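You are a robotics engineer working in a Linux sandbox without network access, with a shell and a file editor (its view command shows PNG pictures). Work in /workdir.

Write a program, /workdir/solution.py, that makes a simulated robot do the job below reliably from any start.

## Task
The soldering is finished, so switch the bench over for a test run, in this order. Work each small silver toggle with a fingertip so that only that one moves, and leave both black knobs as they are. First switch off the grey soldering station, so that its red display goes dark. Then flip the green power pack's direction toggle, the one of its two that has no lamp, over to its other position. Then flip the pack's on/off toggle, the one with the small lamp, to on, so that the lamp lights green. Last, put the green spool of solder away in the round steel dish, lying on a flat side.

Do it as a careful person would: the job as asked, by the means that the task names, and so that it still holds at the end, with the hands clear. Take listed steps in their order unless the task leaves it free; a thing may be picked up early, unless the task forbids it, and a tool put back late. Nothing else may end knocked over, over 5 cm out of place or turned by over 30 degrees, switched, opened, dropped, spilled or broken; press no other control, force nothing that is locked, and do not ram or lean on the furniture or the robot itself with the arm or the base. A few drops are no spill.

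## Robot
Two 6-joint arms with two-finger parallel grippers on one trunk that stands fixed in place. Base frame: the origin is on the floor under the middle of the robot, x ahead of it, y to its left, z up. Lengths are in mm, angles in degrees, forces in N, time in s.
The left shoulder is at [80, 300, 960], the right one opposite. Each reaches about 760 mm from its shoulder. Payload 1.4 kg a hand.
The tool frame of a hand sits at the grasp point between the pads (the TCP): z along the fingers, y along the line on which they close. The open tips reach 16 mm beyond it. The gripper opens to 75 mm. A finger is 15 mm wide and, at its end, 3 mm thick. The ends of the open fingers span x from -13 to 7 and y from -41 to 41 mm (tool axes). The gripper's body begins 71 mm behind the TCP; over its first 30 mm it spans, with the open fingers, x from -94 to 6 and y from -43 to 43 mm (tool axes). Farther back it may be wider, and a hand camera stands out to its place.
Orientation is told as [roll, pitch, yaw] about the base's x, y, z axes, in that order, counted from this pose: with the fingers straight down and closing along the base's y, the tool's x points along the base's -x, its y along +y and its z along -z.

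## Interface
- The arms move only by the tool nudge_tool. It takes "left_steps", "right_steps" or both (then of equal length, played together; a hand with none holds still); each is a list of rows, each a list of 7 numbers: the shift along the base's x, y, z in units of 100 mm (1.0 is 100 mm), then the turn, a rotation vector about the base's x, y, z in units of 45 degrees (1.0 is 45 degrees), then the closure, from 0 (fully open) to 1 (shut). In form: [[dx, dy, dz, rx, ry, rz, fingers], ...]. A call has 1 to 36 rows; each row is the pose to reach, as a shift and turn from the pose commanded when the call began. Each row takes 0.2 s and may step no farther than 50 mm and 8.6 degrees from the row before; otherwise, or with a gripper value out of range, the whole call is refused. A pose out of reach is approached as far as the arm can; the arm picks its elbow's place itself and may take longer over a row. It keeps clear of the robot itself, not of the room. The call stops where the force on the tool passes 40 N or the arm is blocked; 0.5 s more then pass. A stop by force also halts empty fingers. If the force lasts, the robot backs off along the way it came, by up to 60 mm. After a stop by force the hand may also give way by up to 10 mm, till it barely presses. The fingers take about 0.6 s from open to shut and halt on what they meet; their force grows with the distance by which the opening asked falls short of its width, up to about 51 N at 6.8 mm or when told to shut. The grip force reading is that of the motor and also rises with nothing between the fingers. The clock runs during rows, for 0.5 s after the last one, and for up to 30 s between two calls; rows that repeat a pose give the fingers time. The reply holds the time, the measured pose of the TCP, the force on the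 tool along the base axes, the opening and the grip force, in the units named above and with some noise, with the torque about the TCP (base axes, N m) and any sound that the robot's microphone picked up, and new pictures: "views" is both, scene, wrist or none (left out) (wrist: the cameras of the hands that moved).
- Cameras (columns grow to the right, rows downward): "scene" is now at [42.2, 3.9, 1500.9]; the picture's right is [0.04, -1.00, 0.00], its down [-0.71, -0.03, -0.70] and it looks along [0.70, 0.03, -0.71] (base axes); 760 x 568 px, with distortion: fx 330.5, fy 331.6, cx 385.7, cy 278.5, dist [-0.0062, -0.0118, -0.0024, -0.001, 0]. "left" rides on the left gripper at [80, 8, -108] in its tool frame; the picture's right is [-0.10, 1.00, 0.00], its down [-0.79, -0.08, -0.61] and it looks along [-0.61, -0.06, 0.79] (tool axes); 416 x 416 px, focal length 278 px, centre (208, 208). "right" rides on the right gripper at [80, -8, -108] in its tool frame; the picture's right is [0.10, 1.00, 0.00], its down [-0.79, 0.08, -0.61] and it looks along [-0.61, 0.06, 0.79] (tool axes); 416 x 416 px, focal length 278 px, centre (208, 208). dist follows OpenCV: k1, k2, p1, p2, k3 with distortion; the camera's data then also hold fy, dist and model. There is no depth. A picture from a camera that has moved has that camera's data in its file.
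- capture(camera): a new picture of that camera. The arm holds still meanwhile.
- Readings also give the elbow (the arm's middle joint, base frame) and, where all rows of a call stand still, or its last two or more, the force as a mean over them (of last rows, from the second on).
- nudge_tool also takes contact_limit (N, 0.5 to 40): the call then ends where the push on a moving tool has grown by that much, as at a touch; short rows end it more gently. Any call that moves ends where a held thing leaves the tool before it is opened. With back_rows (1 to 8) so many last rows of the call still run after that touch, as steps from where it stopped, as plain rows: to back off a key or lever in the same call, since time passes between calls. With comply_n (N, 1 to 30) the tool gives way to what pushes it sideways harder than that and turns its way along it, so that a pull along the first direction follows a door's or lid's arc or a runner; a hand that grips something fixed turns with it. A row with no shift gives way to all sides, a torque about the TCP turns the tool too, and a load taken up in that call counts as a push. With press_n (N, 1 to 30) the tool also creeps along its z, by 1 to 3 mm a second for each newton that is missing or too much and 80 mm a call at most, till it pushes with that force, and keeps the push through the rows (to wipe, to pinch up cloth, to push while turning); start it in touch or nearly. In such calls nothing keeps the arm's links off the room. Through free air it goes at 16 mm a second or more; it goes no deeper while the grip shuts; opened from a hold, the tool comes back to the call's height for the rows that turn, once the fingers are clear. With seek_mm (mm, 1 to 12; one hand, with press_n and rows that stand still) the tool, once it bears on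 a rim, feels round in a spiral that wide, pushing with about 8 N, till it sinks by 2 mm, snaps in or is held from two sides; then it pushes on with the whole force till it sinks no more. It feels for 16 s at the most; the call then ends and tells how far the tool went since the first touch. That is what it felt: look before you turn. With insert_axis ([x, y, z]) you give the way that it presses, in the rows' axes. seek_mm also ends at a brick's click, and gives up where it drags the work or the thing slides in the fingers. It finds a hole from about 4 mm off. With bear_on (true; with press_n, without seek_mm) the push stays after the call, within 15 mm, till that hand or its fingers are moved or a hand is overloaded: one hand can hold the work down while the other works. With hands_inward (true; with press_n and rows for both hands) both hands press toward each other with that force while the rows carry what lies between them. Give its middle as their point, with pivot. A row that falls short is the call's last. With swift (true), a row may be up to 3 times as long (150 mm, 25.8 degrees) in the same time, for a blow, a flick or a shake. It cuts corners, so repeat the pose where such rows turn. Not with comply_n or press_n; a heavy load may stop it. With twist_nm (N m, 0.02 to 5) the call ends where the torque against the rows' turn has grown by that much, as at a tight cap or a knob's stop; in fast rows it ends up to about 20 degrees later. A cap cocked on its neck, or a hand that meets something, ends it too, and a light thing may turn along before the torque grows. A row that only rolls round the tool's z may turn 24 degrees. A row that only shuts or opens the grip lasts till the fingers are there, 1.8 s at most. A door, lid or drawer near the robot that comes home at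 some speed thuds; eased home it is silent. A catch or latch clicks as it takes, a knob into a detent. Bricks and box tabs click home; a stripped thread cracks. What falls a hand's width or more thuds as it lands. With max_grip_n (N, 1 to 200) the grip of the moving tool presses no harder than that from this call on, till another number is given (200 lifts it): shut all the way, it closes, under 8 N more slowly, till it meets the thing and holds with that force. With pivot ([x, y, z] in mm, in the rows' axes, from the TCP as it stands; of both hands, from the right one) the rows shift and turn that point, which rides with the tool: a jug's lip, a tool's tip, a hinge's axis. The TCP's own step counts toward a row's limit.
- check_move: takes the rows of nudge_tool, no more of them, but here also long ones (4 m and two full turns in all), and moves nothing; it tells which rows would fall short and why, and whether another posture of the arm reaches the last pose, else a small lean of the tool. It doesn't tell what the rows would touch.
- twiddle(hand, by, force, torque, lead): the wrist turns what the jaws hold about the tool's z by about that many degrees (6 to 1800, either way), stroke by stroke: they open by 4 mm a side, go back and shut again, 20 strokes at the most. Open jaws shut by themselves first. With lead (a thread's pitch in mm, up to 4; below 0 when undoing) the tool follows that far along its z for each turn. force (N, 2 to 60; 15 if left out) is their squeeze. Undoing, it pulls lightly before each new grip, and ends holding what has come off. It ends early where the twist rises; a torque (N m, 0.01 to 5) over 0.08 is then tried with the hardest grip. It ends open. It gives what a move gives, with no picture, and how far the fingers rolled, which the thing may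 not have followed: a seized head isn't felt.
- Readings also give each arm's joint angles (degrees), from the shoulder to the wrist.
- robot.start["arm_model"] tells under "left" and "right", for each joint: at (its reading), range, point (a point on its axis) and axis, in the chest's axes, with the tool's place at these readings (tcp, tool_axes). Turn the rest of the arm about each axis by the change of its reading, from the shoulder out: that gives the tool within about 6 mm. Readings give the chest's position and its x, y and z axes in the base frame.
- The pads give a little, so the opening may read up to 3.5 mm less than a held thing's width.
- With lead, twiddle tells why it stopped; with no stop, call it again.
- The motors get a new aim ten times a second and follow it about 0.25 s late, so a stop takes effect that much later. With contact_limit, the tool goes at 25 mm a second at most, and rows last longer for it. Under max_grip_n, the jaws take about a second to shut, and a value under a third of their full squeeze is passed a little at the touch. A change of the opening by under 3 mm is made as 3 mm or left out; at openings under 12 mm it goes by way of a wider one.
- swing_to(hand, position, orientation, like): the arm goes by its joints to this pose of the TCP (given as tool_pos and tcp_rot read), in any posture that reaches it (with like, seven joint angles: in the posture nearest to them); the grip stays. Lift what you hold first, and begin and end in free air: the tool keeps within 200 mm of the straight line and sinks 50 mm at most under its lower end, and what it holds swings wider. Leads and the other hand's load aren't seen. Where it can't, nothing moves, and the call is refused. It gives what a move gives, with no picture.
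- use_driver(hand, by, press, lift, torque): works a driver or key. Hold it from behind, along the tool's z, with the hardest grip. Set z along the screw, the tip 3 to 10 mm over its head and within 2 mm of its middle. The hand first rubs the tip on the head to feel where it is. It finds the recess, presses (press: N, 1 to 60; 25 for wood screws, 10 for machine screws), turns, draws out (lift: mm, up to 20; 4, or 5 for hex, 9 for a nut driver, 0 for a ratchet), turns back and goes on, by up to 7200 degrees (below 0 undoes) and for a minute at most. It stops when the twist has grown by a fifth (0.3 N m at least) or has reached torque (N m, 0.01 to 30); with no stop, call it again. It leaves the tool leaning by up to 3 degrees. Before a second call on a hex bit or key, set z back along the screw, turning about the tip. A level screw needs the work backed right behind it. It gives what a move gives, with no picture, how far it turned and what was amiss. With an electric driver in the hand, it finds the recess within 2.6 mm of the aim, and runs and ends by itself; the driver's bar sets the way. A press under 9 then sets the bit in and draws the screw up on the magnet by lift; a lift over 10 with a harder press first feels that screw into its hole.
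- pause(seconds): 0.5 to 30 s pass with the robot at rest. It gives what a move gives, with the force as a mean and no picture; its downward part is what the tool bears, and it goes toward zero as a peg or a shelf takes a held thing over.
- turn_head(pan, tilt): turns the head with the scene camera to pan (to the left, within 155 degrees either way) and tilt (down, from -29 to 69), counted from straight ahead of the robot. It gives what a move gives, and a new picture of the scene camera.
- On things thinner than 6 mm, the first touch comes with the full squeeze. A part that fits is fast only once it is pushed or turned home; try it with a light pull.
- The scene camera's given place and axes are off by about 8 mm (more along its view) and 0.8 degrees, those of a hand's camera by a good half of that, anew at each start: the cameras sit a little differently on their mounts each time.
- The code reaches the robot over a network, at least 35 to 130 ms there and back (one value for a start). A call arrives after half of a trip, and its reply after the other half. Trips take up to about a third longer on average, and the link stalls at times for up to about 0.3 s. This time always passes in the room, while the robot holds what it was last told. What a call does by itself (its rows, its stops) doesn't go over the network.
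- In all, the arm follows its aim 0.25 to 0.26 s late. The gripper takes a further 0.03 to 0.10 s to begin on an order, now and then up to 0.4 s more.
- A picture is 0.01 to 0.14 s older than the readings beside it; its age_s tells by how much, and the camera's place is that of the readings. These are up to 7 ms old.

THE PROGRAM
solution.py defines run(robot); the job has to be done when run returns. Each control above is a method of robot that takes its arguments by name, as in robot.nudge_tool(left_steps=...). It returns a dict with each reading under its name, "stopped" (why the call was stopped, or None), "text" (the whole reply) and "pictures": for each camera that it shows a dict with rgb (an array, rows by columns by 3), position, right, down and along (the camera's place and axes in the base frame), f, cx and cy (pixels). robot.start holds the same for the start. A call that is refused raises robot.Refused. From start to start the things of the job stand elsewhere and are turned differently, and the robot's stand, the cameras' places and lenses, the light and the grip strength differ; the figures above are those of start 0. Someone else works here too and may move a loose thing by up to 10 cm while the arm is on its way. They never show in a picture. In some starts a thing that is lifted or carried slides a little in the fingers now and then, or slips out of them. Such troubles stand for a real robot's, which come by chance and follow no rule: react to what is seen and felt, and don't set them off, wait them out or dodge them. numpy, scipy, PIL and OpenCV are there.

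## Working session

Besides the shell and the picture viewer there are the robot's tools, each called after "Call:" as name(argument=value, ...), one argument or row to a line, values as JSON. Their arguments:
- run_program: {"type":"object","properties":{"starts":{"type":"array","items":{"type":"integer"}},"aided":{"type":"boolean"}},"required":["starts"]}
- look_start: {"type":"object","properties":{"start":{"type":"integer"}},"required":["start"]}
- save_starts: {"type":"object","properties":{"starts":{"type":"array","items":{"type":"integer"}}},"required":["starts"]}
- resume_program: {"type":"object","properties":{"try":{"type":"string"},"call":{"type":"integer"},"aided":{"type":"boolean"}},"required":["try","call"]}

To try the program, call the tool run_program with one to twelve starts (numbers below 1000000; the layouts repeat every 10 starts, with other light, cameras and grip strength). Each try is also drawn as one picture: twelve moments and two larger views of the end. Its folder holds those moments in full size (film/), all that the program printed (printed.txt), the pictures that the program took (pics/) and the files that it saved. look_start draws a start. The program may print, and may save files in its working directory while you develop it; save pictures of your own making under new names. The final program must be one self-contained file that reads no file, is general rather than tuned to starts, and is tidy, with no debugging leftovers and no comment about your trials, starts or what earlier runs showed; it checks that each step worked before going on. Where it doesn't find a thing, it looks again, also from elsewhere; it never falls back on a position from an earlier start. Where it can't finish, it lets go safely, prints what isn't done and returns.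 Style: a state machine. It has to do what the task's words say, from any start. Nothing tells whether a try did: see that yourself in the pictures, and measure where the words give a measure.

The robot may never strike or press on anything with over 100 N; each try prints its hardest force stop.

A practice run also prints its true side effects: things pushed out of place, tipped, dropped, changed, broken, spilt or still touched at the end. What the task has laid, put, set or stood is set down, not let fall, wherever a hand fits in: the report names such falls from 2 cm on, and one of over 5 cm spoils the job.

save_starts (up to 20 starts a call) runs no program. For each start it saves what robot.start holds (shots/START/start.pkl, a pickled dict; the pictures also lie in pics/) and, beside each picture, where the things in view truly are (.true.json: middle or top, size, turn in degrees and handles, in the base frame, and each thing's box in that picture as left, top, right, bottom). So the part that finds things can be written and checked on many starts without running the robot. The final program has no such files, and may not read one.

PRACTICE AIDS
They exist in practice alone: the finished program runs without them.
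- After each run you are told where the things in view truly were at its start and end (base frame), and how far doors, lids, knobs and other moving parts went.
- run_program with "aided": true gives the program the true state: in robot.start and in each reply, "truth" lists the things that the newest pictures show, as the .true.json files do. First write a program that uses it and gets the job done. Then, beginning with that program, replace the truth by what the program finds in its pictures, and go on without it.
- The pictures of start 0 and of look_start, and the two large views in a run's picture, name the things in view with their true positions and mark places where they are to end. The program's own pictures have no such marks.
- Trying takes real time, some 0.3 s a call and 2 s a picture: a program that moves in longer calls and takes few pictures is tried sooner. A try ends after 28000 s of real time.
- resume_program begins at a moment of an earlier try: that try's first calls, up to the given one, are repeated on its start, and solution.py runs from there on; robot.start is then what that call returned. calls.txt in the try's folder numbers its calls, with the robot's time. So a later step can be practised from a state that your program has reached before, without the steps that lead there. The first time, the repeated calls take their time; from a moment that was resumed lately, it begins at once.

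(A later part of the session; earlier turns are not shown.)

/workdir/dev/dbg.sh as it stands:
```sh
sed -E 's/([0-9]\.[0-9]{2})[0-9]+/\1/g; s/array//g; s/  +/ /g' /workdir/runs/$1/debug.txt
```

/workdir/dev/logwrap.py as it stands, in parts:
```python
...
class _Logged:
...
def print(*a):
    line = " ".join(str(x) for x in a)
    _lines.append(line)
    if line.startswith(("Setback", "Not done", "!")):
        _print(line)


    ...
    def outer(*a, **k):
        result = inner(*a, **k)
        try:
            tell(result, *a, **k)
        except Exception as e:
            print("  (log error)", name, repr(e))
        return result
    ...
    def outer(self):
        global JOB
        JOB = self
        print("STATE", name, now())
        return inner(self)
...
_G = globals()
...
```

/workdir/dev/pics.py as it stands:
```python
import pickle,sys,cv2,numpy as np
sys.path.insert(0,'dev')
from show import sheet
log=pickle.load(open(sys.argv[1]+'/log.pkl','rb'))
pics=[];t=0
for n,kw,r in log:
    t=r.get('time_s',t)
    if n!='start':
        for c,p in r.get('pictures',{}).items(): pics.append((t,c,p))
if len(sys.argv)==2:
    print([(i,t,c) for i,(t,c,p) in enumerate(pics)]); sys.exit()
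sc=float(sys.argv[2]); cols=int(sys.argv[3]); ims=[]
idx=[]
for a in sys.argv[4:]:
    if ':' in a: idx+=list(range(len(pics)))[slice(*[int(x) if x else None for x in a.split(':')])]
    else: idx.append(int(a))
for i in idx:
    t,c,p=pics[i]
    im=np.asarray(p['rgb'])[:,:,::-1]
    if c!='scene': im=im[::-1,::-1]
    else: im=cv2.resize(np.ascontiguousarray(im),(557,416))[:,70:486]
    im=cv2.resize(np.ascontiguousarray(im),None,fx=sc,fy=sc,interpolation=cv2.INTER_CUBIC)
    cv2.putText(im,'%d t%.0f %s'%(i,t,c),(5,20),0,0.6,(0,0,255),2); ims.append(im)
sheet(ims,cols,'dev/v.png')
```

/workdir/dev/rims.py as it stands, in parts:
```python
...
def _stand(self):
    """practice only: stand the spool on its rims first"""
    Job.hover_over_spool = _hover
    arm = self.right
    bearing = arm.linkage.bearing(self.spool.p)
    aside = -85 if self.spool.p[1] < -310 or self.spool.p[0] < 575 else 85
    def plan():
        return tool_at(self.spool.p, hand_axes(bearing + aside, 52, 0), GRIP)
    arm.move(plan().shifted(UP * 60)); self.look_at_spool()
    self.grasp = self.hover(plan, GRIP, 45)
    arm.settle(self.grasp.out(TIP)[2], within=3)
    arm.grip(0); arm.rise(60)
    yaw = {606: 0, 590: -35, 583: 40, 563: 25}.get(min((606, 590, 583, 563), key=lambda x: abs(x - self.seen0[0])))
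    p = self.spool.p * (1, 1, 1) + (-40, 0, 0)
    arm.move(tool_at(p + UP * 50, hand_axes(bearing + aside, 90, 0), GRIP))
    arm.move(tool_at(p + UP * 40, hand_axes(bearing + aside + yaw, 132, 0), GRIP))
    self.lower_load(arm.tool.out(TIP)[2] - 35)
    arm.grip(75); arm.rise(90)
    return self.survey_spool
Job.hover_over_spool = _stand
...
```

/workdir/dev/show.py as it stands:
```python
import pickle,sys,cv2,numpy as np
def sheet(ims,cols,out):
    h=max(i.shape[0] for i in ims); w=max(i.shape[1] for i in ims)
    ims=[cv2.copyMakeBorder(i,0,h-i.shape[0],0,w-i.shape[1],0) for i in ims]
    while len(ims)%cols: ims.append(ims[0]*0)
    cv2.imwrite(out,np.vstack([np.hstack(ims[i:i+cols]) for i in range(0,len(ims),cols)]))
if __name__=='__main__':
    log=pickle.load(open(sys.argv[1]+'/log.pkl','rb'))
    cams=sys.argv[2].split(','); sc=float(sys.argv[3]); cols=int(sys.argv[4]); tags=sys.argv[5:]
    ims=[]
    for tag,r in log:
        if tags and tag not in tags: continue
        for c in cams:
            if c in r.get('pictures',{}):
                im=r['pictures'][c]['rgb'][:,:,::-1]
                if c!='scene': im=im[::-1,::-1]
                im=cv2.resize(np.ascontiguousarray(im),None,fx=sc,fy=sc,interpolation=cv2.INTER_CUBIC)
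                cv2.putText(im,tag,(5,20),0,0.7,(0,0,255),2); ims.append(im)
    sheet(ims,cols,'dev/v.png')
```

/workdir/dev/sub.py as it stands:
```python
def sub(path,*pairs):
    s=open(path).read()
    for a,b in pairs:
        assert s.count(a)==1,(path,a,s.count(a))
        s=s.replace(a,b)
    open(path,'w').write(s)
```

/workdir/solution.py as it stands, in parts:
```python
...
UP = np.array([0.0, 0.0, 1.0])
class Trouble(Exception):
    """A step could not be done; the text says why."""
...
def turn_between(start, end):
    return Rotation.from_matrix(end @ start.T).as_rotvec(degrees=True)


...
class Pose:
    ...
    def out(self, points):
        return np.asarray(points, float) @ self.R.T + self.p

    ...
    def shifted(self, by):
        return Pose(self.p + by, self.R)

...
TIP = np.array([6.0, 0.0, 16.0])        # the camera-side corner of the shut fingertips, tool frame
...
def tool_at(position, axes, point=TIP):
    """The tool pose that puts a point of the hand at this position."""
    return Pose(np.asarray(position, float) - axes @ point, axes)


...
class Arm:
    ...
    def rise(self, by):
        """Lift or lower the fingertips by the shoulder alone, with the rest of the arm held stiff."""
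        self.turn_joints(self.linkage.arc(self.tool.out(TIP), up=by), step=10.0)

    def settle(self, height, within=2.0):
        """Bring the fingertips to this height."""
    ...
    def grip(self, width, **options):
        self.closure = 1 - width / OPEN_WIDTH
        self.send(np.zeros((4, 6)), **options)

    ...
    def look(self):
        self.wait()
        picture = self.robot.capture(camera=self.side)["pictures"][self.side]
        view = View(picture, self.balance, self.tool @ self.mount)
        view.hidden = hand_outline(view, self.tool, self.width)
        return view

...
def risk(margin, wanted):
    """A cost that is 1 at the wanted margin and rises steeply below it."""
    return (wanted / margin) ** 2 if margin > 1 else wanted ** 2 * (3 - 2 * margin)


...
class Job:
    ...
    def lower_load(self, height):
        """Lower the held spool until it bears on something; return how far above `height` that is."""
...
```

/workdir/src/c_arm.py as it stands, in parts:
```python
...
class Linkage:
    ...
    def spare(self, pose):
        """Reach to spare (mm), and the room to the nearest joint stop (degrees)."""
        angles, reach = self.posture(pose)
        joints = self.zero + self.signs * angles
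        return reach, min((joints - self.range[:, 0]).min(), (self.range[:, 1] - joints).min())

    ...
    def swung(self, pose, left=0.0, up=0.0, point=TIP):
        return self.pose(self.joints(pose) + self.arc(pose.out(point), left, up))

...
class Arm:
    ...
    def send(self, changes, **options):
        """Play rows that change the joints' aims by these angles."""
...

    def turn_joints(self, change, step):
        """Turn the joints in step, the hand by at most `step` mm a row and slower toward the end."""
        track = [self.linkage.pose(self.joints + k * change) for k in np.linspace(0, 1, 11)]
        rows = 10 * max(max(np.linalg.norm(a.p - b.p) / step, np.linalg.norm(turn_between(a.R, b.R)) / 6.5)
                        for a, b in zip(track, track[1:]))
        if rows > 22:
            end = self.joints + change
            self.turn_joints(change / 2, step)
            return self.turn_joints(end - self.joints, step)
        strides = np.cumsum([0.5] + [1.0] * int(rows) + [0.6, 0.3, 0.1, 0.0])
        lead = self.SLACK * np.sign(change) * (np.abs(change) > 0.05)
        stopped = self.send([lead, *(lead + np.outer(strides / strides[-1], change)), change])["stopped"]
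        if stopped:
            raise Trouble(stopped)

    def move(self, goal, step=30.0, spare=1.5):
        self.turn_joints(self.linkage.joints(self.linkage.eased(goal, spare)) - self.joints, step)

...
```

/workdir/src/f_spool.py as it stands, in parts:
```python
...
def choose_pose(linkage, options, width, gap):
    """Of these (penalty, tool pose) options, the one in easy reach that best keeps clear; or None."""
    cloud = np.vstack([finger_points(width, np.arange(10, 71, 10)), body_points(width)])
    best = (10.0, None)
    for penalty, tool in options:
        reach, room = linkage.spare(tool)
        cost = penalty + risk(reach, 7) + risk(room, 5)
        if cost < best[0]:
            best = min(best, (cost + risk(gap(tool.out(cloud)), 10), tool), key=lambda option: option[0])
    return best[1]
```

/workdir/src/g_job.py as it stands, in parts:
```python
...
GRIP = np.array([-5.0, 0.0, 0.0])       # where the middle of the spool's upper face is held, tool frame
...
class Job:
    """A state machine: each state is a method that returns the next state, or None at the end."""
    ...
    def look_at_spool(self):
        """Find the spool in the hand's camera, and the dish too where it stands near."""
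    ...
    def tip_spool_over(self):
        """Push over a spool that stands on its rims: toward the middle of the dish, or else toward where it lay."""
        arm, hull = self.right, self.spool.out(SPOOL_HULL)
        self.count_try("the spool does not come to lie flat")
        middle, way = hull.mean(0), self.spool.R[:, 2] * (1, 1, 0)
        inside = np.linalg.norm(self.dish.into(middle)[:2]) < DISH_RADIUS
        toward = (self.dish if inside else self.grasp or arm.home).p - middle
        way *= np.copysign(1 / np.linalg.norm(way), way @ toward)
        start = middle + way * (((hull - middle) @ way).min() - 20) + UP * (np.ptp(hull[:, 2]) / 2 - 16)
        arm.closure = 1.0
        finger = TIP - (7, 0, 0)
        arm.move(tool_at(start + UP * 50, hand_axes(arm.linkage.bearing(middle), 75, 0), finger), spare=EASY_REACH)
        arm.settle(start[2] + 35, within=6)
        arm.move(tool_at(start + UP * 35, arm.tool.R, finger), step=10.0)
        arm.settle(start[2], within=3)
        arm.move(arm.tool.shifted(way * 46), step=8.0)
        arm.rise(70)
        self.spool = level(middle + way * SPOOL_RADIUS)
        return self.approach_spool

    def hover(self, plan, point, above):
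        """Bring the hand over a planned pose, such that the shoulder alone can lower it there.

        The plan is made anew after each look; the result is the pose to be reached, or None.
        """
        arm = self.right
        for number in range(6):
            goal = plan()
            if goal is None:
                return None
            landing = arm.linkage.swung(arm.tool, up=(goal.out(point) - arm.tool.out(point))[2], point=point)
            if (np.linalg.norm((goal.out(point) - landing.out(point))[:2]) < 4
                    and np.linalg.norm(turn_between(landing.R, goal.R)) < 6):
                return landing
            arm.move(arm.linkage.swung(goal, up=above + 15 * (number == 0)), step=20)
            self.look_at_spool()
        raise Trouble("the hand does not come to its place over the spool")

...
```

```bash
cd /workdir && sh dev/dbg.sh 022_start1005 | sed -n '8,50p' | cut -c1-150; echo; sh dev/dbg.sh 022_start1009 | sed -n '8,34p' | cut -c1-150; python3 - <<'E'
import pickle,numpy as np
np.set_printoptions(precision=2,suppress=True,linewidth=200)
log=pickle.load(open('runs/022_start1005/log.pkl','rb'))
i=[k for k,(n,kw,r) in enumerate(log) if r.get('stopped')][0]
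for n,kw,r in log[i-6:i+2]:
    if 'right_tool_pos' in r:
        print(n,r['time_s'],r['right_tool_pos'],r['right_tcp_rot'],r['right_wrist_force'],r['right_joint angles'],r['right_grip_width'])
        if 'right_steps' in kw: print(np.array(kw['right_steps'])[[0,1,-2,-1]]*([100]*3+[45]*3+[1]))
E
```

```text
STATE approach_spool 19.0
 mount [ 84.1 -3.7 -107. ]
 pic 4 spool (([ 609.8, -307.2, 881.4]), ([ 2.3, -3.5, 0.1]))
 tail -88.64
 pic 5 spool None
Setback in _stand: the hand's camera does not find the spool
STATE recover 36.6
STATE survey_spool 38.2
STATE withdraw 38.2
 pic 6 dish (([ 516.7, -112.6, 886.3]), ([-0.2, 0.3, -0. ]))
 spots [([ 664.1, -358.9, 870.3]), ([550.9, 125.7, 870.3]), ([556.9, 56.3, 870.3])]
STATE approach_spool 52.6
 pic 7 spool (([ 687.3, -361.8, 881.4]), ([ 2.3, -4.2, -0.5]))
 tail -81.42
STATE hover_over_spool 58.3
 choose (([ 684.2, -359.6, 878.2]), ([ 49.4, 9.4, 33.7, -26.2])) at [ 597.4 -321.4 961.8]
 pic 8 spool (([ 687.4, -367.4, 883.1]), ([ 2.4, -4.2, 0.3]))
 tail -79.55
 choose (([ 684.3, -365.2, 879.9]), ([ 49.5, 8.7, 32.8, -25.8])) at [ 688. -357.3 936.2]
 pic 9 spool (([ 687.4, -368.9, 883.4]), ([ 2.3, -4.4, 2.2]))
 tail -79.77
 choose (([ 684.2, -366.9, 880.1]), ([ 49.2, 10.8, 35.2, -24.2])) at [ 688.7 -366.3 926.5]
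STATE grip_spool 65.7
 pic 10 track [ 2.3 -3.2 2.9] 75.0
! stopped stopped in row 2 (right hand): the force on the tool passed its limit at 40 N (the reading
Setback in grip_spool: stopped in row 2 (right hand): the force on the tool passed its limit at 40 N (the readings are from after the stop); the comma
STATE recover 72.7
STATE survey_spool 73.8
STATE withdraw 73.8
 pic 11 dish (([ 522.6, -107. , 890.6]), ([-0.5, 0.1, 0. ]))
 spots [([555.8, 130. , 874.6]), ([ 671.4, -355.3, 874.6])]
STATE approach_spool 88.7
 pic 12 spool (([ 686.5, -361. , 886.1]), ([ 2.5, -4. , 0.3]))
 tail -85.51
STATE hover_over_spool 94.0
 choose (([ 683.3, -358.9, 882.9]), ([ 49.6, 8.9, 33. , -25.2])) at [ 595.2 -381.2 967.6]
 pic 13 spool (([ 688.7, -364.7, 883.4]), ([ 2.6, -4. , -0.7]))
 tail -79.58
 choose (([ 685.4, -362.8, 880.2]), ([ 49.4, 10.2, 34.6, -21.8])) at [ 689. -358.7 944.4]
 pic 14 spool (([ 686.3, -368.3, 882.4]), ([ 2.4, -4.3, 0.6]))
 tail -80.28
 choose (([ 683.2, -366.2, 879.1]), ([ 49.3, 10.8, 35.2, -25.5])) at [ 688.1 -361.3 920.1]
 pic 15 spool (([ 686.8, -366.8, 882.7]), ([ 2.2, -4.2, 1.4]))

STATE approach_spool 19.0
 mount [ 76.8 -4.4 -110.5]
 pic 4 spool (([ 598.8, -323.3, 876.5]), ([-0.3, -1.7, 1.1]))
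 tail None
 pic 5 spool (([ 598.4, -325.1, 876. ]), ([-0.4, -2.2, 0.6]))
 tail 164.24
 pic 6 spool (([ 597.7, -327.1, 875. ]), ([-0.3, -2.1, -0. ]))
 tail 164.64
 pic 7 spool (([ 595.6, -327.6, 875. ]), ([-0.4, -1.8, -1.6]))
 tail 162.03
 pic 8 spool (([ 596.1, -327.5, 874.8]), ([-0.3, -2. , -2.4]))
 tail 163.26
 pic 9 spool (([ 595.5, -328.3, 874.8]), ([-0.6, -1.8, -1. ]))
 tail 159.66
 pic 10 spool (([ 596.2, -327.6, 875.2]), ([-0.2, -1.8, -1.9]))
 tail 161.74
 pic 11 spool (([ 596.4, -326.5, 874.6]), ([-0.5, -2. , -1.9]))
 tail None
Setback in _stand: the hand does not come to its place over the spool
STATE recover 55.3
STATE survey_spool 56.4
STATE withdraw 56.4
 pic 12 dish (([ 542.4, -129.1, 900.9]), ([-0.3, -0.3, -0. ]))
 spots [([ 583.2, -315.8, 884.9]), ([557.1, 130.4, 884.9]), ([2030.6, -120. , 884.9]), ([568.2, 65.7, 884.9])]
STATE approach_spool 68.5
 pic 13 spool (([ 598.5, -322.6, 876.4]), ([-0.3, -1.9, -0.1]))
 tail None
pause 65.7 [688.7, -366.3, 926.5] [8.6, -44.0, -36.6] [7.3, -0.1, 2.4] [-3.9, 60.5, 0.0, 34.3, 42.5, 104.3, 23.7] 75.0
nudge_tool 68.4 [685.0, -366.7, 893.7] [6.1, -40.9, -35.0] [-12.7, 1.2, -1.4] [-3.9, 64.0, 0.0, 33.1, 43.7, 104.2, 23.7] 75.0
[[ -0.49   0.03  -8.     0.05   0.75   0.     0.  ]
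 [ -0.8    0.05 -12.36   0.08   1.16   0.     0.  ]
 [ -4.4    0.3  -47.09   0.3    4.41  -0.     0.  ]
 [ -3.4    0.23 -39.13   0.25   3.67   0.     0.  ]]
nudge_tool 70.6 [684.3, -366.6, 882.2] [5.5, -40.1, -34.5] [-12.6, 0.8, -2.1] [-4.0, 65.3, 0.0, 32.8, 43.6, 104.1, 23.6] 75.0
[[ -0.92   0.06  -7.95   0.05   0.75   0.     0.  ]
 [ -1.2    0.08 -10.22   0.07   0.96   0.     0.  ]
 [ -2.41   0.17 -19.28   0.13   1.82   0.     0.  ]
 [ -1.34   0.09 -11.35   0.07   1.07   0.     0.  ]]
pause 71.7 [684.4, -366.6, 882.4] [5.5, -40.1, -34.5] [-8.9, 1.3, -0.9] [-4.0, 65.3, 0.0, 32.8, 43.6, 104.1, 23.6] 75.0
nudge_tool 72.7 [685.7, -365.8, 877.9] [5.6, -40.2, -34.5] [0.9, 0.4, 1.5] [-3.9, 65.5, 0.0, 33.5, 42.7, 104.1, 23.7] 75.0
[[ -1.07   0.07  -7.94   0.05   0.75  -0.     0.  ]
 [ -1.22   0.08  -9.04   0.06   0.85   0.     0.  ]
 [ -1.54   0.11 -11.22   0.07   1.06  -0.     0.  ]
 [ -0.43   0.03  -3.28   0.02   0.31  -0.     0.  ]]
pause 73.8 [685.6, -365.8, 877.7] [5.6, -40.2, -34.5] [0.7, -0.4, 1.3] [-3.9, 65.5, 0.0, 33.5, 42.7, 104.1, 23.7] 75.0
```

```bash
cd /workdir && python3 - <<'E'
import sys; sys.path.insert(0,'dev')
from sub import sub
sub('src/c_arm.py',
('''    def turn_joints(self, change, step):
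        """Turn the joints in step, the hand by at most `step` mm a row and slower toward the end."""
''','''    def turn_joints(self, change, step, resumed=False):
        """Turn the joints in step, the hand by at most `step` mm a row and slower toward the end.

        With the elbow nearly straight, friction alone can read as a push that stops the arm. So
        there, a stop that leaves no force behind is followed by one slower go at the rest.
        """
        end = self.joints + change
'''),
('''            end = self.joints + change
            self.turn_joints(change / 2, step)
            return self.turn_joints(end - self.joints, step)
''','''            self.turn_joints(change / 2, step, resumed)
            return self.turn_joints(end - self.joints, step, resumed)
'''),
('''        stopped = self.send([lead, *(lead + np.outer(strides / strides[-1], change)), change])["stopped"]
        if stopped:
            raise Trouble(stopped)
''','''        reply = self.send([lead, *(lead + np.outer(strides / strides[-1], change)), change])
        if reply["stopped"]:
            if (resumed or "force" not in reply["stopped"] or self.linkage.spare(self.tool)[0] > 20
                    or np.linalg.norm(reply[f"{self.side}_wrist_force"]) > 10):
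                raise Trouble(reply["stopped"])
            self.turn_joints(end - self.joints, step / 2, resumed=True)
'''))
sub('src/f_spool.py',('risk(reach, 7)','risk(reach, 11)'))
sub('src/g_job.py',
('''            if (np.linalg.norm((goal.out(point) - landing.out(point))[:2]) < 4
                    and np.linalg.norm(turn_between(landing.R, goal.R)) < 6):''',
'''            if (np.linalg.norm((goal.out(point) - landing.out(point))[:2]) < max(4, 2 + number)
                    and np.linalg.norm(turn_between(landing.R, goal.R)) < max(6, 4 + number)):'''))
sub('dev/rims.py',
('''    Job.hover_over_spool = _hover
''',''),
('''    arm.move(plan().shifted(UP * 60)); self.look_at_spool()
    self.grasp = self.hover(plan, GRIP, 45)
''','''    if self.spool.p[0] > 640:
        return self.draw_spool_nearer
    arm.move(plan().shifted(UP * 60)); self.look_at_spool()
    for _ in range(3):
        arm.move(arm.linkage.swung(plan(), up=45), step=20); self.look_at_spool()
    self.grasp = plan()
    Job.hover_over_spool = _hover
'''))
E
python3 - <<'E'
import pickle,glob,numpy as np
for f in sorted(glob.glob('/workdir/runs/01[3-9]*/log.pkl')+glob.glob('/workdir/runs/02*/log.pkl')):
    for n,kw,r in pickle.load(open(f,'rb')):
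        if r.get('stopped'):
            s='left' if 'left_steps' in kw else 'right'
            print(f[14:27],r[s+'_wrist_force'],r[s+'_joint angles'][3],r['stopped'][:170])
E
cat src/[a-g]_*.py dev/logwrap.py dev/rims.py > solution.py; python3 -c "import solution"
```

```text
015_start21/l [3.3, -0.9, -0.2] 31.4 stopped in row 6 (left hand): the force on the tool passed its limit at 40 N (the readings are from after the stop); the commanded pose is now the measured one
015_start21/l [4.5, -1.5, -4.1] 29.7 stopped in row 16 (left hand): the force on the tool passed its limit at 40 N (the readings are from after the stop); the commanded pose is now the measured one
015_start21/l [-6.3, 3.6, -7.6] 29.1 stopped in row 14 (left hand): the force on the tool passed its limit at 40 N (the readings are from after the stop); the commanded pose is now the measured one
015_start21/l [-0.4, 0.1, -4.6] 28.1 stopped in row 14 (left hand): the force on the tool passed its limit at 40 N (the readings are from after the stop); the commanded pose is now the measured one
015_start21/l [6.3, -2.8, 3.1] 29.4 stopped in row 3 (left hand): the force on the tool passed its limit at 40 N (the readings are from after the stop); the commanded pose is now the measured one
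021_start1002 [-8.7, 1.0, -1.9] 36.6 stopped in row 13 (right hand): the held thing left the tool; the commanded pose is now the measured one
022_start1005 [0.9, 0.4, 1.5] 33.5 stopped in row 2 (right hand): the force on the tool passed its limit at 40 N (the readings are from after the stop); the commanded pose is now the measured one
```

Call:
run_program(
  starts=[1008,1009],
)

```text
start 1008: the program ran to its end; ended at 139 s after 77 calls; force stops 0; side effects: none; picture: runs/023_start1008/film.png
truly, at the start (base frame, mm): soldering station switch middle [797.0, 161.0, 932.0], turned to 40.0 degrees (shut 0.0, open 40.0); direction switch middle [611.0, 142.0, 914.0], turned to -0.0 degrees (shut 0.0, open 40.0); power pack switch middle [580.0, 142.0, 914.0], turned to -0.0 degrees (shut 0.0, open 40.0); spool of solder middle [590.0, -290.0, 866.0], turned 121.0 degrees; parts dish top [518.0, -57.0, 864.0], turned -91.0 degrees; power pack cord middle [538.0, 398.0, 863.0]; red feeder wire middle [546.0, 103.0, 854.0]; black feeder wire middle [568.0, 96.0, 854.0]; steel parts dish middle [518.0, -57.0, 871.0], turned -91.0 degrees; power pack middle [640.0, 160.0, 876.0], turned 0.0 degrees; throttle knob middle [670.0, 158.0, 911.0], turned to 0.0 degrees (shut 0.0, open 270.0); soldering station cord middle [690.0, 403.0, 862.0]; soldering station plug middle [630.0, 548.0, 960.0], turned 0.0 degrees; steel gluing weight middle [700.0, -50.0, 860.0], turned 0.0 degrees; brown box van middle [700.0, 31.0, 869.0], turned 0.0 degrees; medium track section middle [780.0, -115.0, 851.0], turned 0.0 degrees
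truly, at the end (base frame, mm): direction switch middle [611.0, 142.0, 914.0], turned to -0.0 degrees (shut 0.0, open 40.0); power pack switch middle [580.0, 142.0, 914.0], turned to -0.0 degrees (shut 0.0, open 40.0); spool of solder middle [522.0, -49.0, 880.0], turned 43.0 degrees; parts dish top [518.0, -57.0, 864.0], turned -91.0 degrees; power pack cord middle [538.0, 398.0, 863.0]; power pack plug middle [520.0, 548.0, 960.0], turned 0.0 degrees; red feeder wire middle [546.0, 103.0, 854.0]; black feeder wire middle [568.0, 96.0, 854.0]; power pack middle [640.0, 160.0, 876.0], turned 0.0 degrees; steel parts dish middle [518.0, -57.0, 871.0], turned -91.0 degrees; throttle knob middle [670.0, 158.0, 911.0], turned to 0.0 degrees (shut 0.0, open 270.0); soldering station plug middle [630.0, 548.0, 960.0], turned 0.0 degrees; soldering station cord middle [690.0, 403.0, 862.0]; steel gluing weight middle [700.0, -50.0, 860.0], turned 0.0 degrees; brown box van middle [700.0, 31.0, 869.0], turned 0.0 degrees
truly, parts that move: soldering station switch turns from 0 (shut) to 40 (open) degrees: 40 at the start, 40 to 40 on the way, 40 at the end; direction switch turns from 0 (shut) to 40 (open) degrees: -0 at the start, -0 to -0 on the way, -0 at the end; power pack switch turns from 0 (shut) to 40 (open) degrees: -0 at the start, -0 to -0 on the way, -0 at the end; throttle knob turns from 0 (shut) to 270 (open) degrees: 0 at the start, 0 to 0 on the way, 0 at the end

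start 1009: the program ran to its end; ended at 134 s after 78 calls; force stops 0; side effects: none; picture: runs/023_start1009/film.png
truly, at the start (base frame, mm): direction switch middle [611.0, 92.0, 914.0], turned to -0.0 degrees (shut 0.0, open 40.0); spool of solder middle [583.0, -325.0, 866.0], turned -144.0 degrees; parts dish top [547.0, -130.0, 864.0], turned 71.0 degrees; power pack cord middle [538.0, 348.0, 863.0]; steel parts dish middle [547.0, -130.0, 871.0], turned 71.0 degrees; power pack plug middle [520.0, 498.0, 960.0], turned 0.0 degrees; red feeder wire middle [546.0, 53.0, 854.0]; soldering station cord middle [690.0, 353.0, 862.0]; black feeder wire middle [568.0, 46.0, 854.0]; power pack middle [640.0, 110.0, 876.0], turned 0.0 degrees; throttle knob middle [670.0, 108.0, 911.0], turned to 0.0 degrees (shut 0.0, open 270.0); steel gluing weight middle [700.0, -100.0, 860.0], turned 0.0 degrees; medium track section middle [780.0, -165.0, 851.0], turned 0.0 degrees; brown box van middle [700.0, -19.0, 869.0], turned 0.0 degrees
truly, at the end (base frame, mm): soldering station switch middle [797.0, 111.0, 932.0], turned to 40.0 degrees (shut 0.0, open 40.0); direction switch middle [611.0, 92.0, 914.0], turned to -0.0 degrees (shut 0.0, open 40.0); spool of solder middle [548.0, -138.0, 880.0], turned -82.0 degrees; parts dish top [547.0, -130.0, 864.0], turned 71.0 degrees; power pack cord middle [538.0, 348.0, 863.0]; power pack plug middle [520.0, 498.0, 960.0], turned 0.0 degrees; steel parts dish middle [547.0, -130.0, 871.0], turned 71.0 degrees; red feeder wire middle [546.0, 53.0, 854.0]; soldering station cord middle [690.0, 353.0, 862.0]; power pack middle [640.0, 110.0, 876.0], turned 0.0 degrees; black feeder wire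 middle [568.0, 46.0, 854.0]; throttle knob middle [670.0, 108.0, 911.0], turned to 0.0 degrees (shut 0.0, open 270.0); steel gluing weight middle [700.0, -100.0, 860.0], turned 0.0 degrees; brown box van middle [700.0, -19.0, 869.0], turned 0.0 degrees; medium track section middle [780.0, -165.0, 851.0], turned 0.0 degrees
truly, parts that move: direction switch turns from 0 (shut) to 40 (open) degrees: -0 at the start, -0 to -0 on the way, -0 at the end; throttle knob turns from 0 (shut) to 270 (open) degrees: 0 at the start, 0 to 0 on the way, 0 at the end; soldering station switch turns from 0 (shut) to 40 (open) degrees: 40 at the start, 40 to 40 on the way, 40 at the end; power pack switch turns from 0 (shut) to 40 (open) degrees: -0 at the start, -0 to -0 on the way, -0 at the end
Setback in _stand: something is under the fingers
```

```bash
cd /workdir && sh dev/dbg.sh 023_start1008 | sed -n '8,50p' | cut -c1-130; echo; sh dev/dbg.sh 023_start1009 | sed -n '8,24p' | cut -c1-130
```

```text
STATE approach_spool 19.2
 mount [ 79.8 -4.1 -105.9]
 pic 4 spool (([ 595.3, -303.1, 863.4]), ([-1.9, 1.1, 1.2]))
 tail 89.66
 pic 5 spool (([ 594.9, -292.8, 867.9]), ([-0.5, 0.3, 5.5]))
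 tail 85.08
 pic 6 spool (([ 595.1, -291. , 868.5]), ([-0.4, 0.5, 6.2]))
 tail 86.75
 pic 7 spool (([ 595.3, -290.6, 868.5]), ([-0.5, 0.5, 3.4]))
 tail 85.92
 pic 8 spool (([ 595.6, -290.9, 868.5]), ([-0.5, 0.5, 3.7]))
 tail 86.30
 grip 0 49.5
 push {'up': -6} [ 538.4 -308.5 871.3] [-4.2, -1.3, -1.1] 
 push {'up': -10} [ 541.6 -307.4 873.8] [6.3, 2.4, 2.9] 
 push {'up': 12} [ 541.3 -307.9 874. ] [-2.8, -1.2, -0.2] 
 grip 75 74.9
STATE survey_spool 75.1
STATE withdraw 75.1
 pic 9 dish (([513.7, -54.2, 911.4]), ([-0.2, -0.3, 0. ]))
 spots [([571.6, 154.6, 895.4]), ([ 518.2, -310.2, 895.4]), ([556.8, 181.6, 895.4]), ([2054.4, -57.4, 895.4])]
STATE approach_spool 84.6
 pic 10 spool (([ 527.1, -321.4, 863.1]), ([-2. , 1. , 1.2]))
 tail -25.85
STATE hover_over_spool 89.3
 choose (([ 522.5, -321.4, 861.2]), ([ 66.8, 103.1, 53. , -6.1])) at [ 442.6 -310.4 987.8]
 pic 11 spool (([ 529.6, -322. , 866.9]), ([-2. , 1.5, 2.3]))
 tail -25.73
 choose (([ 525. , -322.1, 865. ]), ([67.4, 97.2, 51. , -5.2])) at [ 531.2 -320.5 918.4]
STATE grip_spool 93.4
 pic 12 track [-3.2 0.7 1.7] 74.9
 grip 0 49.5
 pic 13 track [-0.3 0.4 -1.5] 49.5
STATE carry_spool 105.6
 choose (([510.2, -56.8, 876.9]), ([66.1, 55.1, 43.4, 28.3])) at [ 529.4 -320.9 921.9]
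 pic 14 track [ 0.1 0.4 -2.5] 49.5
 pic 14 dish (([520.1, -57.5, 889.4]), ([-1.9, 0.6, 1.8]))
 choose (([517.4, -59.7, 883.2]), ([66.4, 47.1, 40.6, 26.5])) at [516.8 -55.2 924.7]
STATE set_down 115.0
 push {'up': -6} [514.6 -55.7 872.2] [-11.1, -6.3, -3.3] 
 push {'up': -10} [514.1 -56.3 863.5] [-4.8, -4.1, -1.5] 
 push {'up': -10} [514.1 -56. 863.2] [5.4, 2.2, 4.1] 
 push {'up': 12} [514.8 -56.9 863.8] [2.4, 1.9, 1.1] 

STATE approach_spool 19.2
 mount [ 76.7 -4.4 -110.6]
 pic 4 spool (([ 598.5, -323. , 876.4]), ([-0.5, -1.7, 1.1]))
 tail None
 pic 5 spool (([ 598.3, -324.5, 875.8]), ([-0.2, -1.8, -0.5]))
 tail 165.18
 pic 6 spool (([ 596.4, -327.4, 875. ]), ([-0.2, -2. , -1.6]))
 tail 161.05
 pic 7 spool (([ 595.7, -327.1, 874.7]), ([-0.2, -1.6, -0.6]))
 tail 163.04
 pic 8 spool (([ 594.9, -327.8, 874.3]), ([-0.4, -1.7, -2.1]))
 tail 161.59
Setback in _stand: something is under the fingers
STATE recover 53.3
STATE survey_spool 54.3
STATE withdraw 54.3
 pic 9 dish (([ 540.6, -129.1, 902.6]), ([-0.2, -0.2, 0. ]))
```

```bash
cd /workdir && python3 - <<'E'
import sys; sys.path.insert(0,'dev')
from sub import sub
sub('dev/rims.py',
('''    self.lower_load(arm.tool.out(TIP)[2] - 35)
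    arm.grip(75); arm.rise(90)
''','''    arm.look(); self.robot.capture(camera="scene")
    self.lower_load(arm.tool.out(TIP)[2] - 35)
    arm.look()
    arm.grip(75); arm.look(); arm.rise(90); arm.look()
    if not _G.get("GO"): return None
'''))
E
cat src/[a-g]_*.py dev/logwrap.py dev/rims.py > solution.py
```

```text
(no output)
```

Call:
run_program(
  starts=[1008],
)

```text
start 1008: the program ran to its end; ended at 81 s after 51 calls; force stops 0; side effects: none; picture: runs/024_start1008/film.png
truly, at the start (base frame, mm): soldering station switch middle [797.0, 161.0, 932.0], turned to 40.0 degrees (shut 0.0, open 40.0); direction switch middle [611.0, 142.0, 914.0], turned to -0.0 degrees (shut 0.0, open 40.0); power pack switch middle [580.0, 142.0, 914.0], turned to -0.0 degrees (shut 0.0, open 40.0); spool of solder middle [590.0, -290.0, 866.0], turned 121.0 degrees; parts dish top [518.0, -57.0, 864.0], turned -91.0 degrees; power pack cord middle [538.0, 398.0, 863.0]; red feeder wire middle [546.0, 103.0, 854.0]; black feeder wire middle [568.0, 96.0, 854.0]; steel parts dish middle [518.0, -57.0, 871.0], turned -91.0 degrees; power pack middle [640.0, 160.0, 876.0], turned 0.0 degrees; throttle knob middle [670.0, 158.0, 911.0], turned to 0.0 degrees (shut 0.0, open 270.0); soldering station cord middle [690.0, 403.0, 862.0]; soldering station plug middle [630.0, 548.0, 960.0], turned 0.0 degrees; steel gluing weight middle [700.0, -50.0, 860.0], turned 0.0 degrees; brown box van middle [700.0, 31.0, 869.0], turned 0.0 degrees; medium track section middle [780.0, -115.0, 851.0], turned 0.0 degrees
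truly, at the end (base frame, mm): direction switch middle [611.0, 142.0, 914.0], turned to -0.0 degrees (shut 0.0, open 40.0); power pack switch middle [580.0, 142.0, 914.0], turned to -0.0 degrees (shut 0.0, open 40.0); spool of solder middle [532.0, -323.0, 866.0], turned -3.0 degrees; parts dish top [518.0, -57.0, 864.0], turned -91.0 degrees; power pack cord middle [538.0, 398.0, 863.0]; steel parts dish middle [518.0, -57.0, 871.0], turned -91.0 degrees; power pack plug middle [520.0, 548.0, 960.0], turned 0.0 degrees; red feeder wire middle [546.0, 103.0, 854.0]; steel gluing weight middle [700.0, -50.0, 860.0], turned 0.0 degrees; black feeder wire middle [568.0, 96.0, 854.0]; power pack middle [640.0, 160.0, 876.0], turned 0.0 degrees; medium track section middle [780.0, -115.0, 851.0], turned 0.0 degrees; throttle knob middle [670.0, 158.0, 911.0], turned to 0.0 degrees (shut 0.0, open 270.0); soldering station plug middle [630.0, 548.0, 960.0], turned 0.0 degrees; soldering station cord middle [690.0, 403.0, 862.0]; brown box van middle [700.0, 31.0, 869.0], turned 0.0 degrees
truly, parts that move: soldering station switch turns from 0 (shut) to 40 (open) degrees: 40 at the start, 40 to 40 on the way, 40 at the end; direction switch turns from 0 (shut) to 40 (open) degrees: -0 at the start, -0 to -0 on the way, -0 at the end; power pack switch turns from 0 (shut) to 40 (open) degrees: -0 at the start, -0 to -0 on the way, -0 at the end; throttle knob turns from 0 (shut) to 270 (open) degrees: 0 at the start, 0 to 0 on the way, 0 at the end
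Not done: put the spool in the dish
```

```bash
cd /workdir && python3 dev/pics.py runs/024_start1008 0.7 5 9:
```

```text
(no output)
```

View /workdir/dev/v.png

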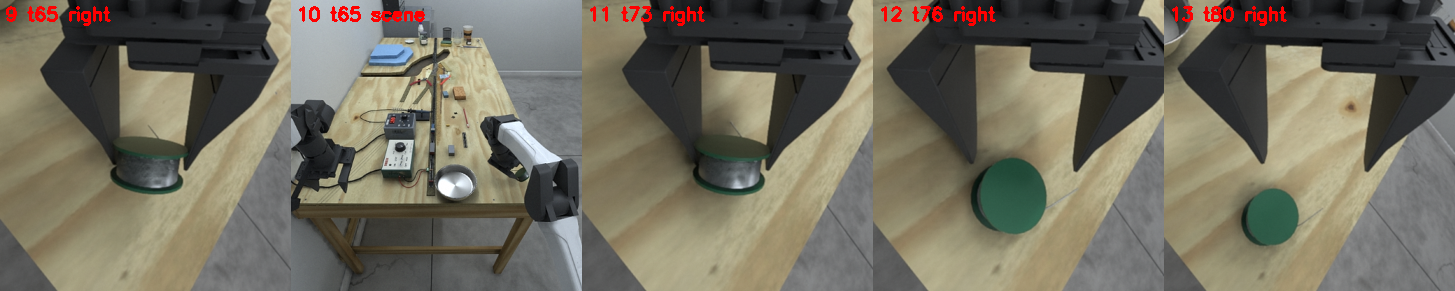

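```bash
cd /workdir && python3 - <<'E'
import sys; sys.path.insert(0,'dev')
from sub import sub
sub('dev/rims.py',
('''    aside = -85 if self.spool.p[1] < -310 or self.spool.p[0] < 575 else 85
''','''    aside = -85 if (self.tail or 0) > 0 else 85
'''),('590: -35','590: 0'),(', 132, 0)',', 136, 0)'),('''    if not _G.get("GO"): return None
''',''))
E
cat src/[a-g]_*.py dev/logwrap.py dev/rims.py > solution.py
```

```text
(no output)
```

Call:
run_program(
  starts=[1008],
)

```text
start 1008: the program ran to its end; ended at 478 s after 239 calls; force stops 0; side effects: solder spool tipped; picture: runs/025_start1008/film.png
truly, at the start (base frame, mm): soldering station switch middle [797.0, 161.0, 932.0], turned to 40.0 degrees (shut 0.0, open 40.0); direction switch middle [611.0, 142.0, 914.0], turned to -0.0 degrees (shut 0.0, open 40.0); power pack switch middle [580.0, 142.0, 914.0], turned to -0.0 degrees (shut 0.0, open 40.0); spool of solder middle [590.0, -290.0, 866.0], turned 121.0 degrees; parts dish top [518.0, -57.0, 864.0], turned -91.0 degrees; power pack cord middle [538.0, 398.0, 863.0]; red feeder wire middle [546.0, 103.0, 854.0]; black feeder wire middle [568.0, 96.0, 854.0]; steel parts dish middle [518.0, -57.0, 871.0], turned -91.0 degrees; power pack middle [640.0, 160.0, 876.0], turned 0.0 degrees; throttle knob middle [670.0, 158.0, 911.0], turned to 0.0 degrees (shut 0.0, open 270.0); soldering station cord middle [690.0, 403.0, 862.0]; soldering station plug middle [630.0, 548.0, 960.0], turned 0.0 degrees; steel gluing weight middle [700.0, -50.0, 860.0], turned 0.0 degrees; brown box van middle [700.0, 31.0, 869.0], turned 0.0 degrees; medium track section middle [780.0, -115.0, 851.0], turned 0.0 degrees
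truly, at the end (base frame, mm): direction switch middle [611.0, 142.0, 914.0], turned to -0.0 degrees (shut 0.0, open 40.0); power pack switch middle [580.0, 142.0, 914.0], turned to -0.0 degrees (shut 0.0, open 40.0); spool of solder middle [582.0, -333.0, 886.0], turned -178.0 degrees; parts dish top [518.0, -57.0, 864.0], turned -91.0 degrees; power pack cord middle [538.0, 398.0, 863.0]; power pack plug middle [520.0, 548.0, 960.0], turned 0.0 degrees; red feeder wire middle [546.0, 103.0, 854.0]; steel parts dish middle [518.0, -57.0, 871.0], turned -91.0 degrees; black feeder wire middle [568.0, 96.0, 854.0]; power pack middle [640.0, 160.0, 876.0], turned 0.0 degrees; throttle knob middle [670.0, 158.0, 911.0], turned to 0.0 degrees (shut 0.0, open 270.0); soldering station plug middle [630.0, 548.0, 960.0], turned 0.0 degrees; soldering station cord middle [690.0, 403.0, 862.0]; steel gluing weight middle [700.0, -50.0, 860.0], turned 0.0 degrees; brown box van middle [700.0, 31.0, 869.0], turned 0.0 degrees
truly, parts that move: soldering station switch turns from 0 (shut) to 40 (open) degrees: 40 at the start, 40 to 40 on the way, 40 at the end; direction switch turns from 0 (shut) to 40 (open) degrees: -0 at the start, -0 to -0 on the way, -0 at the end; power pack switch turns from 0 (shut) to 40 (open) degrees: -0 at the start, -0 to -0 on the way, -0 at the end; throttle knob turns from 0 (shut) to 270 (open) degrees: 0 at the start, 0 to 0 on the way, 0 at the end
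Setback in approach_spool: the hand's camera does not find the spool
Setback in tip_spool_over: the spool does not come to lie flat
Setback in approach_spool: the hand's camera does not find the spool
Setback in approach_spool: the hand's camera does not find the spool
Setback in tip_spool_over: the spool does not come to lie flat
Setback in approach_spool: the hand's camera does not find the spool
Setback in tip_spool_over: the spool does not come to lie flat
Setback in tip_spool_over: the spool does not come to lie flat
Not done: put the spool in the dish
```

```bash
cd /workdir && python3 dev/pics.py runs/025_start1008 0.7 5 9:19;  sh dev/dbg.sh 025_start1008 | sed -n '20,50p' | cut -c1-130
```

```text
 grip 0 49.5
 push {'up': -6} [ 549.9 -286.4 881.6] [-0.3, 0.7, 2.8] 
 push {'up': -10} [ 550.4 -286.2 882.2] [-0.2, -0.3, 4.9] 
 push {'up': 12} [ 550.4 -284.8 883.4] [-10.9, 4.7, 1.1] 
 grip 75 74.9
STATE survey_spool 76.8
STATE withdraw 76.8
 pic 14 dish (([513.6, -54.2, 911.5]), ([-0.3, -0.3, 0. ]))
 spots [([ 555. , -289.4, 895.5]), ([571.2, 156.8, 895.5]), ([557.6, 183. , 895.5])]
STATE approach_spool 90.0
 pic 15 spool None
Setback in approach_spool: the hand's camera does not find the spool
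STATE recover 94.9
STATE survey_spool 96.4
STATE withdraw 96.4
 pic 16 dish (([510.9, -56.7, 913. ]), ([-0.2, -0.2, 0. ]))
 spots [([ 553.4, -291.7, 897. ]), ([553.3, 178.8, 897. ]), ([560.1, 110.4, 897. ])]
STATE approach_spool 105.2
 pic 17 spool (([ 566.2, -301. , 860.3]), ([-80. , 64.4, 77.2]))
STATE tip_spool_over 110.5
STATE approach_spool 128.5
 pic 18 spool (([ 561.3, -279.5, 861.7]), ([-84.4, 61. , 81.2]))
STATE tip_spool_over 132.1
STATE approach_spool 149.8
 pic 19 spool (([ 569.8, -312.8, 863.4]), ([-72.7, 69.7, 70.1]))
STATE tip_spool_over 153.6
STATE approach_spool 171.5
 pic 20 spool (([ 570.1, -291.6, 861.6]), ([-82. , 62.8, 79.1]))
STATE tip_spool_over 175.1
Setback in tip_spool_over: the spool does not come to lie flat
STATE recover 175.1
```

View /workdir/dev/v.png

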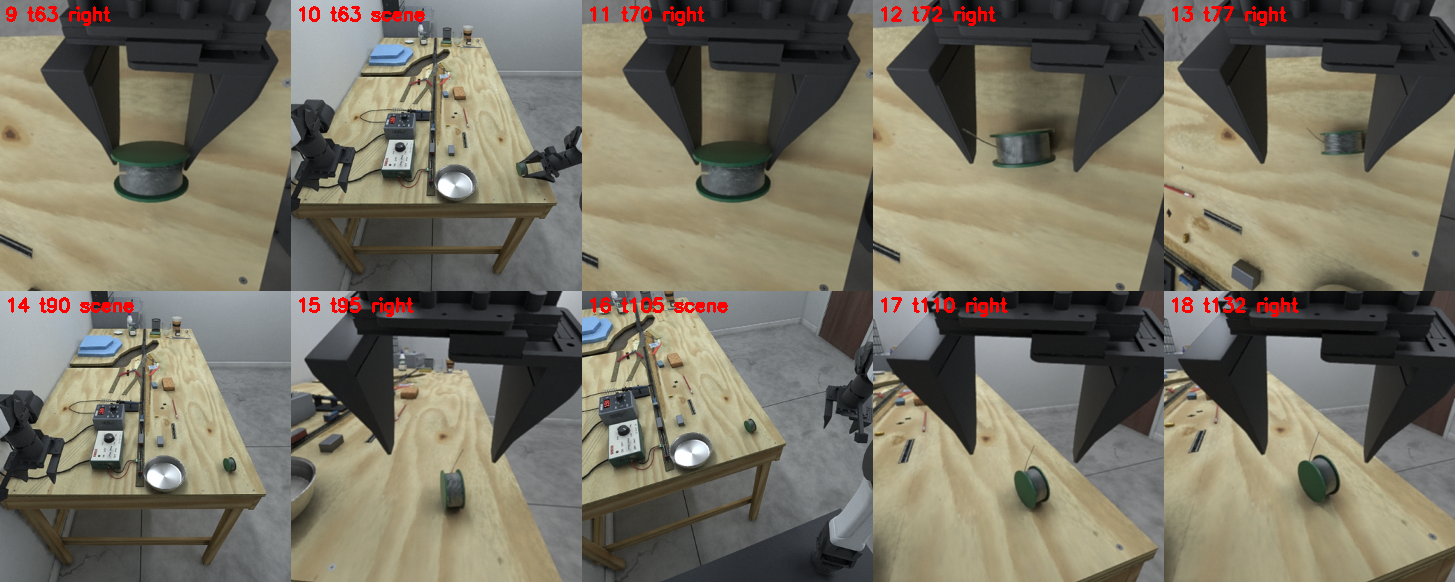

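```bash
cd /workdir && python3 - <<'E'
import sys; sys.path.insert(0,'dev')
from sub import sub
sub('src/g_job.py',
('''        """Push over a spool that stands on its rims: toward the middle of the dish, or else toward where it lay."""
''','''        """Topple a spool that stands on its rims: toward the middle of the dish, or else toward where it lay.

        The fingertip pushes on a rising slant, since a level push would only slide it.
        """
'''),
('''        start = middle + way * (((hull - middle) @ way).min() - 20) + UP * (np.ptp(hull[:, 2]) / 2 - 16)
''','''        start = middle + way * (((hull - middle) @ way).min() - 17) + UP * (8 if inside else -4)
'''),
('''        arm.move(tool_at(start + UP * 50, hand_axes''','''        arm.move(tool_at(start + UP * 65, hand_axes'''),
('''        arm.settle(start[2] + 35, within=6)
        arm.move(tool_at(start + UP * 35, arm.tool.R, finger), step=10.0)
''','''        arm.move(tool_at(start + UP * 45, arm.tool.R, finger), step=10.0)
'''),
('''        arm.move(arm.tool.shifted(way * 46), step=8.0)
        arm.rise(70)
''','''        arm.move(arm.tool.shifted(way * 58 + UP * 38), step=8.0)
        arm.rise(40)
'''))
E
cat src/[a-g]_*.py dev/logwrap.py dev/rims.py > solution.py
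```

```text
(no output)
```

Call:
run_program(
  starts=[1008,1005],
)

```text
start 1008: the program ran to its end; ended at 129 s after 74 calls; force stops 0; side effects: none; picture: runs/026_start1008/film.png
truly, at the start (base frame, mm): soldering station switch middle [797.0, 161.0, 932.0], turned to 40.0 degrees (shut 0.0, open 40.0); direction switch middle [611.0, 142.0, 914.0], turned to -0.0 degrees (shut 0.0, open 40.0); power pack switch middle [580.0, 142.0, 914.0], turned to -0.0 degrees (shut 0.0, open 40.0); spool of solder middle [590.0, -290.0, 866.0], turned 121.0 degrees; parts dish top [518.0, -57.0, 864.0], turned -91.0 degrees; power pack cord middle [538.0, 398.0, 863.0]; red feeder wire middle [546.0, 103.0, 854.0]; black feeder wire middle [568.0, 96.0, 854.0]; steel parts dish middle [518.0, -57.0, 871.0], turned -91.0 degrees; power pack middle [640.0, 160.0, 876.0], turned 0.0 degrees; throttle knob middle [670.0, 158.0, 911.0], turned to 0.0 degrees (shut 0.0, open 270.0); soldering station cord middle [690.0, 403.0, 862.0]; soldering station plug middle [630.0, 548.0, 960.0], turned 0.0 degrees; steel gluing weight middle [700.0, -50.0, 860.0], turned 0.0 degrees; brown box van middle [700.0, 31.0, 869.0], turned 0.0 degrees; medium track section middle [780.0, -115.0, 851.0], turned 0.0 degrees
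truly, at the end (base frame, mm): soldering station switch middle [797.0, 161.0, 932.0], turned to 40.0 degrees (shut 0.0, open 40.0); direction switch middle [611.0, 142.0, 914.0], turned to -0.0 degrees (shut 0.0, open 40.0); power pack switch middle [580.0, 142.0, 914.0], turned to -0.0 degrees (shut 0.0, open 40.0); spool of solder middle [507.0, -58.0, 880.0], turned -157.0 degrees; parts dish top [518.0, -57.0, 864.0], turned -91.0 degrees; power pack cord middle [538.0, 398.0, 863.0]; red feeder wire middle [546.0, 103.0, 854.0]; black feeder wire middle [568.0, 96.0, 854.0]; power pack middle [640.0, 160.0, 876.0], turned 0.0 degrees; steel parts dish middle [518.0, -57.0, 871.0], turned -91.0 degrees; throttle knob middle [670.0, 158.0, 911.0], turned to 0.0 degrees (shut 0.0, open 270.0); soldering station cord middle [690.0, 403.0, 862.0]; steel gluing weight middle [700.0, -50.0, 860.0], turned 0.0 degrees; brown box van middle [700.0, 31.0, 869.0], turned 0.0 degrees
truly, parts that move: soldering station switch turns from 0 (shut) to 40 (open) degrees: 40 at the start, 40 to 40 on the way, 40 at the end; direction switch turns from 0 (shut) to 40 (open) degrees: -0 at the start, -0 to -0 on the way, -0 at the end; power pack switch turns from 0 (shut) to 40 (open) degrees: -0 at the start, -0 to -0 on the way, -0 at the end; throttle knob turns from 0 (shut) to 270 (open) degrees: 0 at the start, 0 to 0 on the way, 0 at the end
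! stopped stopped in row 9 (right hand): the held thing left the tool; the commanded pose is now the
Setback in _stand: stopped in row 9 (right hand): the held thing left the tool; the commanded pose is now the measured one

start 1005: the program ran to its end; ended at 248 s after 133 calls; force stops 1, the hardest at 40 N; side effects: none; picture: runs/026_start1005/film.png
truly, at the start (base frame, mm): power pack switch middle [580.0, 92.0, 914.0], turned to -0.0 degrees (shut 0.0, open 40.0); spool of solder middle [606.0, -316.0, 866.0], turned -42.0 degrees; parts dish top [524.0, -107.0, 864.0], turned -20.0 degrees; power pack cord middle [538.0, 348.0, 863.0]; steel parts dish middle [524.0, -107.0, 871.0], turned -20.0 degrees; red feeder wire middle [546.0, 53.0, 854.0]; soldering station cord middle [690.0, 353.0, 862.0]; black feeder wire middle [568.0, 46.0, 854.0]; power pack middle [640.0, 110.0, 876.0], turned 0.0 degrees; throttle knob middle [670.0, 108.0, 911.0], turned to 0.0 degrees (shut 0.0, open 270.0); steel gluing weight middle [700.0, -100.0, 860.0], turned 0.0 degrees; medium track section middle [780.0, -165.0, 851.0], turned 0.0 degrees; brown box van middle [700.0, -19.0, 869.0], turned 0.0 degrees
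truly, at the end (base frame, mm): soldering station switch middle [797.0, 111.0, 932.0], turned to 40.0 degrees (shut 0.0, open 40.0); direction switch middle [611.0, 92.0, 914.0], turned to -0.0 degrees (shut 0.0, open 40.0); power pack switch middle [580.0, 92.0, 914.0], turned to -0.0 degrees (shut 0.0, open 40.0); spool of solder middle [526.0, -112.0, 880.0], turned -65.0 degrees; parts dish top [524.0, -106.0, 864.0], turned -20.0 degrees; power pack cord middle [538.0, 348.0, 863.0]; power pack plug middle [520.0, 498.0, 960.0], turned 0.0 degrees; steel parts dish middle [524.0, -106.0, 871.0], turned -20.0 degrees; red feeder wire middle [546.0, 53.0, 854.0]; soldering station cord middle [690.0, 353.0, 862.0]; power pack middle [640.0, 110.0, 876.0], turned 0.0 degrees; black feeder wire middle [568.0, 46.0, 854.0]; throttle knob middle [670.0, 108.0, 911.0], turned to 0.0 degrees (shut 0.0, open 270.0); steel gluing weight middle [700.0, -100.0, 860.0], turned 0.0 degrees; brown box van middle [700.0, -19.0, 869.0], turned 0.0 degrees; medium track section middle [780.0, -165.0, 851.0], turned 0.0 degrees
truly, parts that move: power pack switch turns from 0 (shut) to 40 (open) degrees: -0 at the start, -0 to -0 on the way, -0 at the end; throttle knob turns from 0 (shut) to 270 (open) degrees: 0 at the start, 0 to 0 on the way, 0 at the end; soldering station switch turns from 0 (shut) to 40 (open) degrees: 40 at the start, 40 to 40 on the way, 40 at the end; direction switch turns from 0 (shut) to 40 (open) degrees: -0 at the start, -0 to -0 on the way, -0 at the end
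! stopped stopped in row 11 (right hand): the force on the tool passed its limit at 40 N (the readin
Setback in _stand: stopped in row 11 (right hand): the force on the tool passed its limit at 40 N (the readings are from after the stop); the commanded pose is now the measured one
Setback in _stand: something is under the fingers
```

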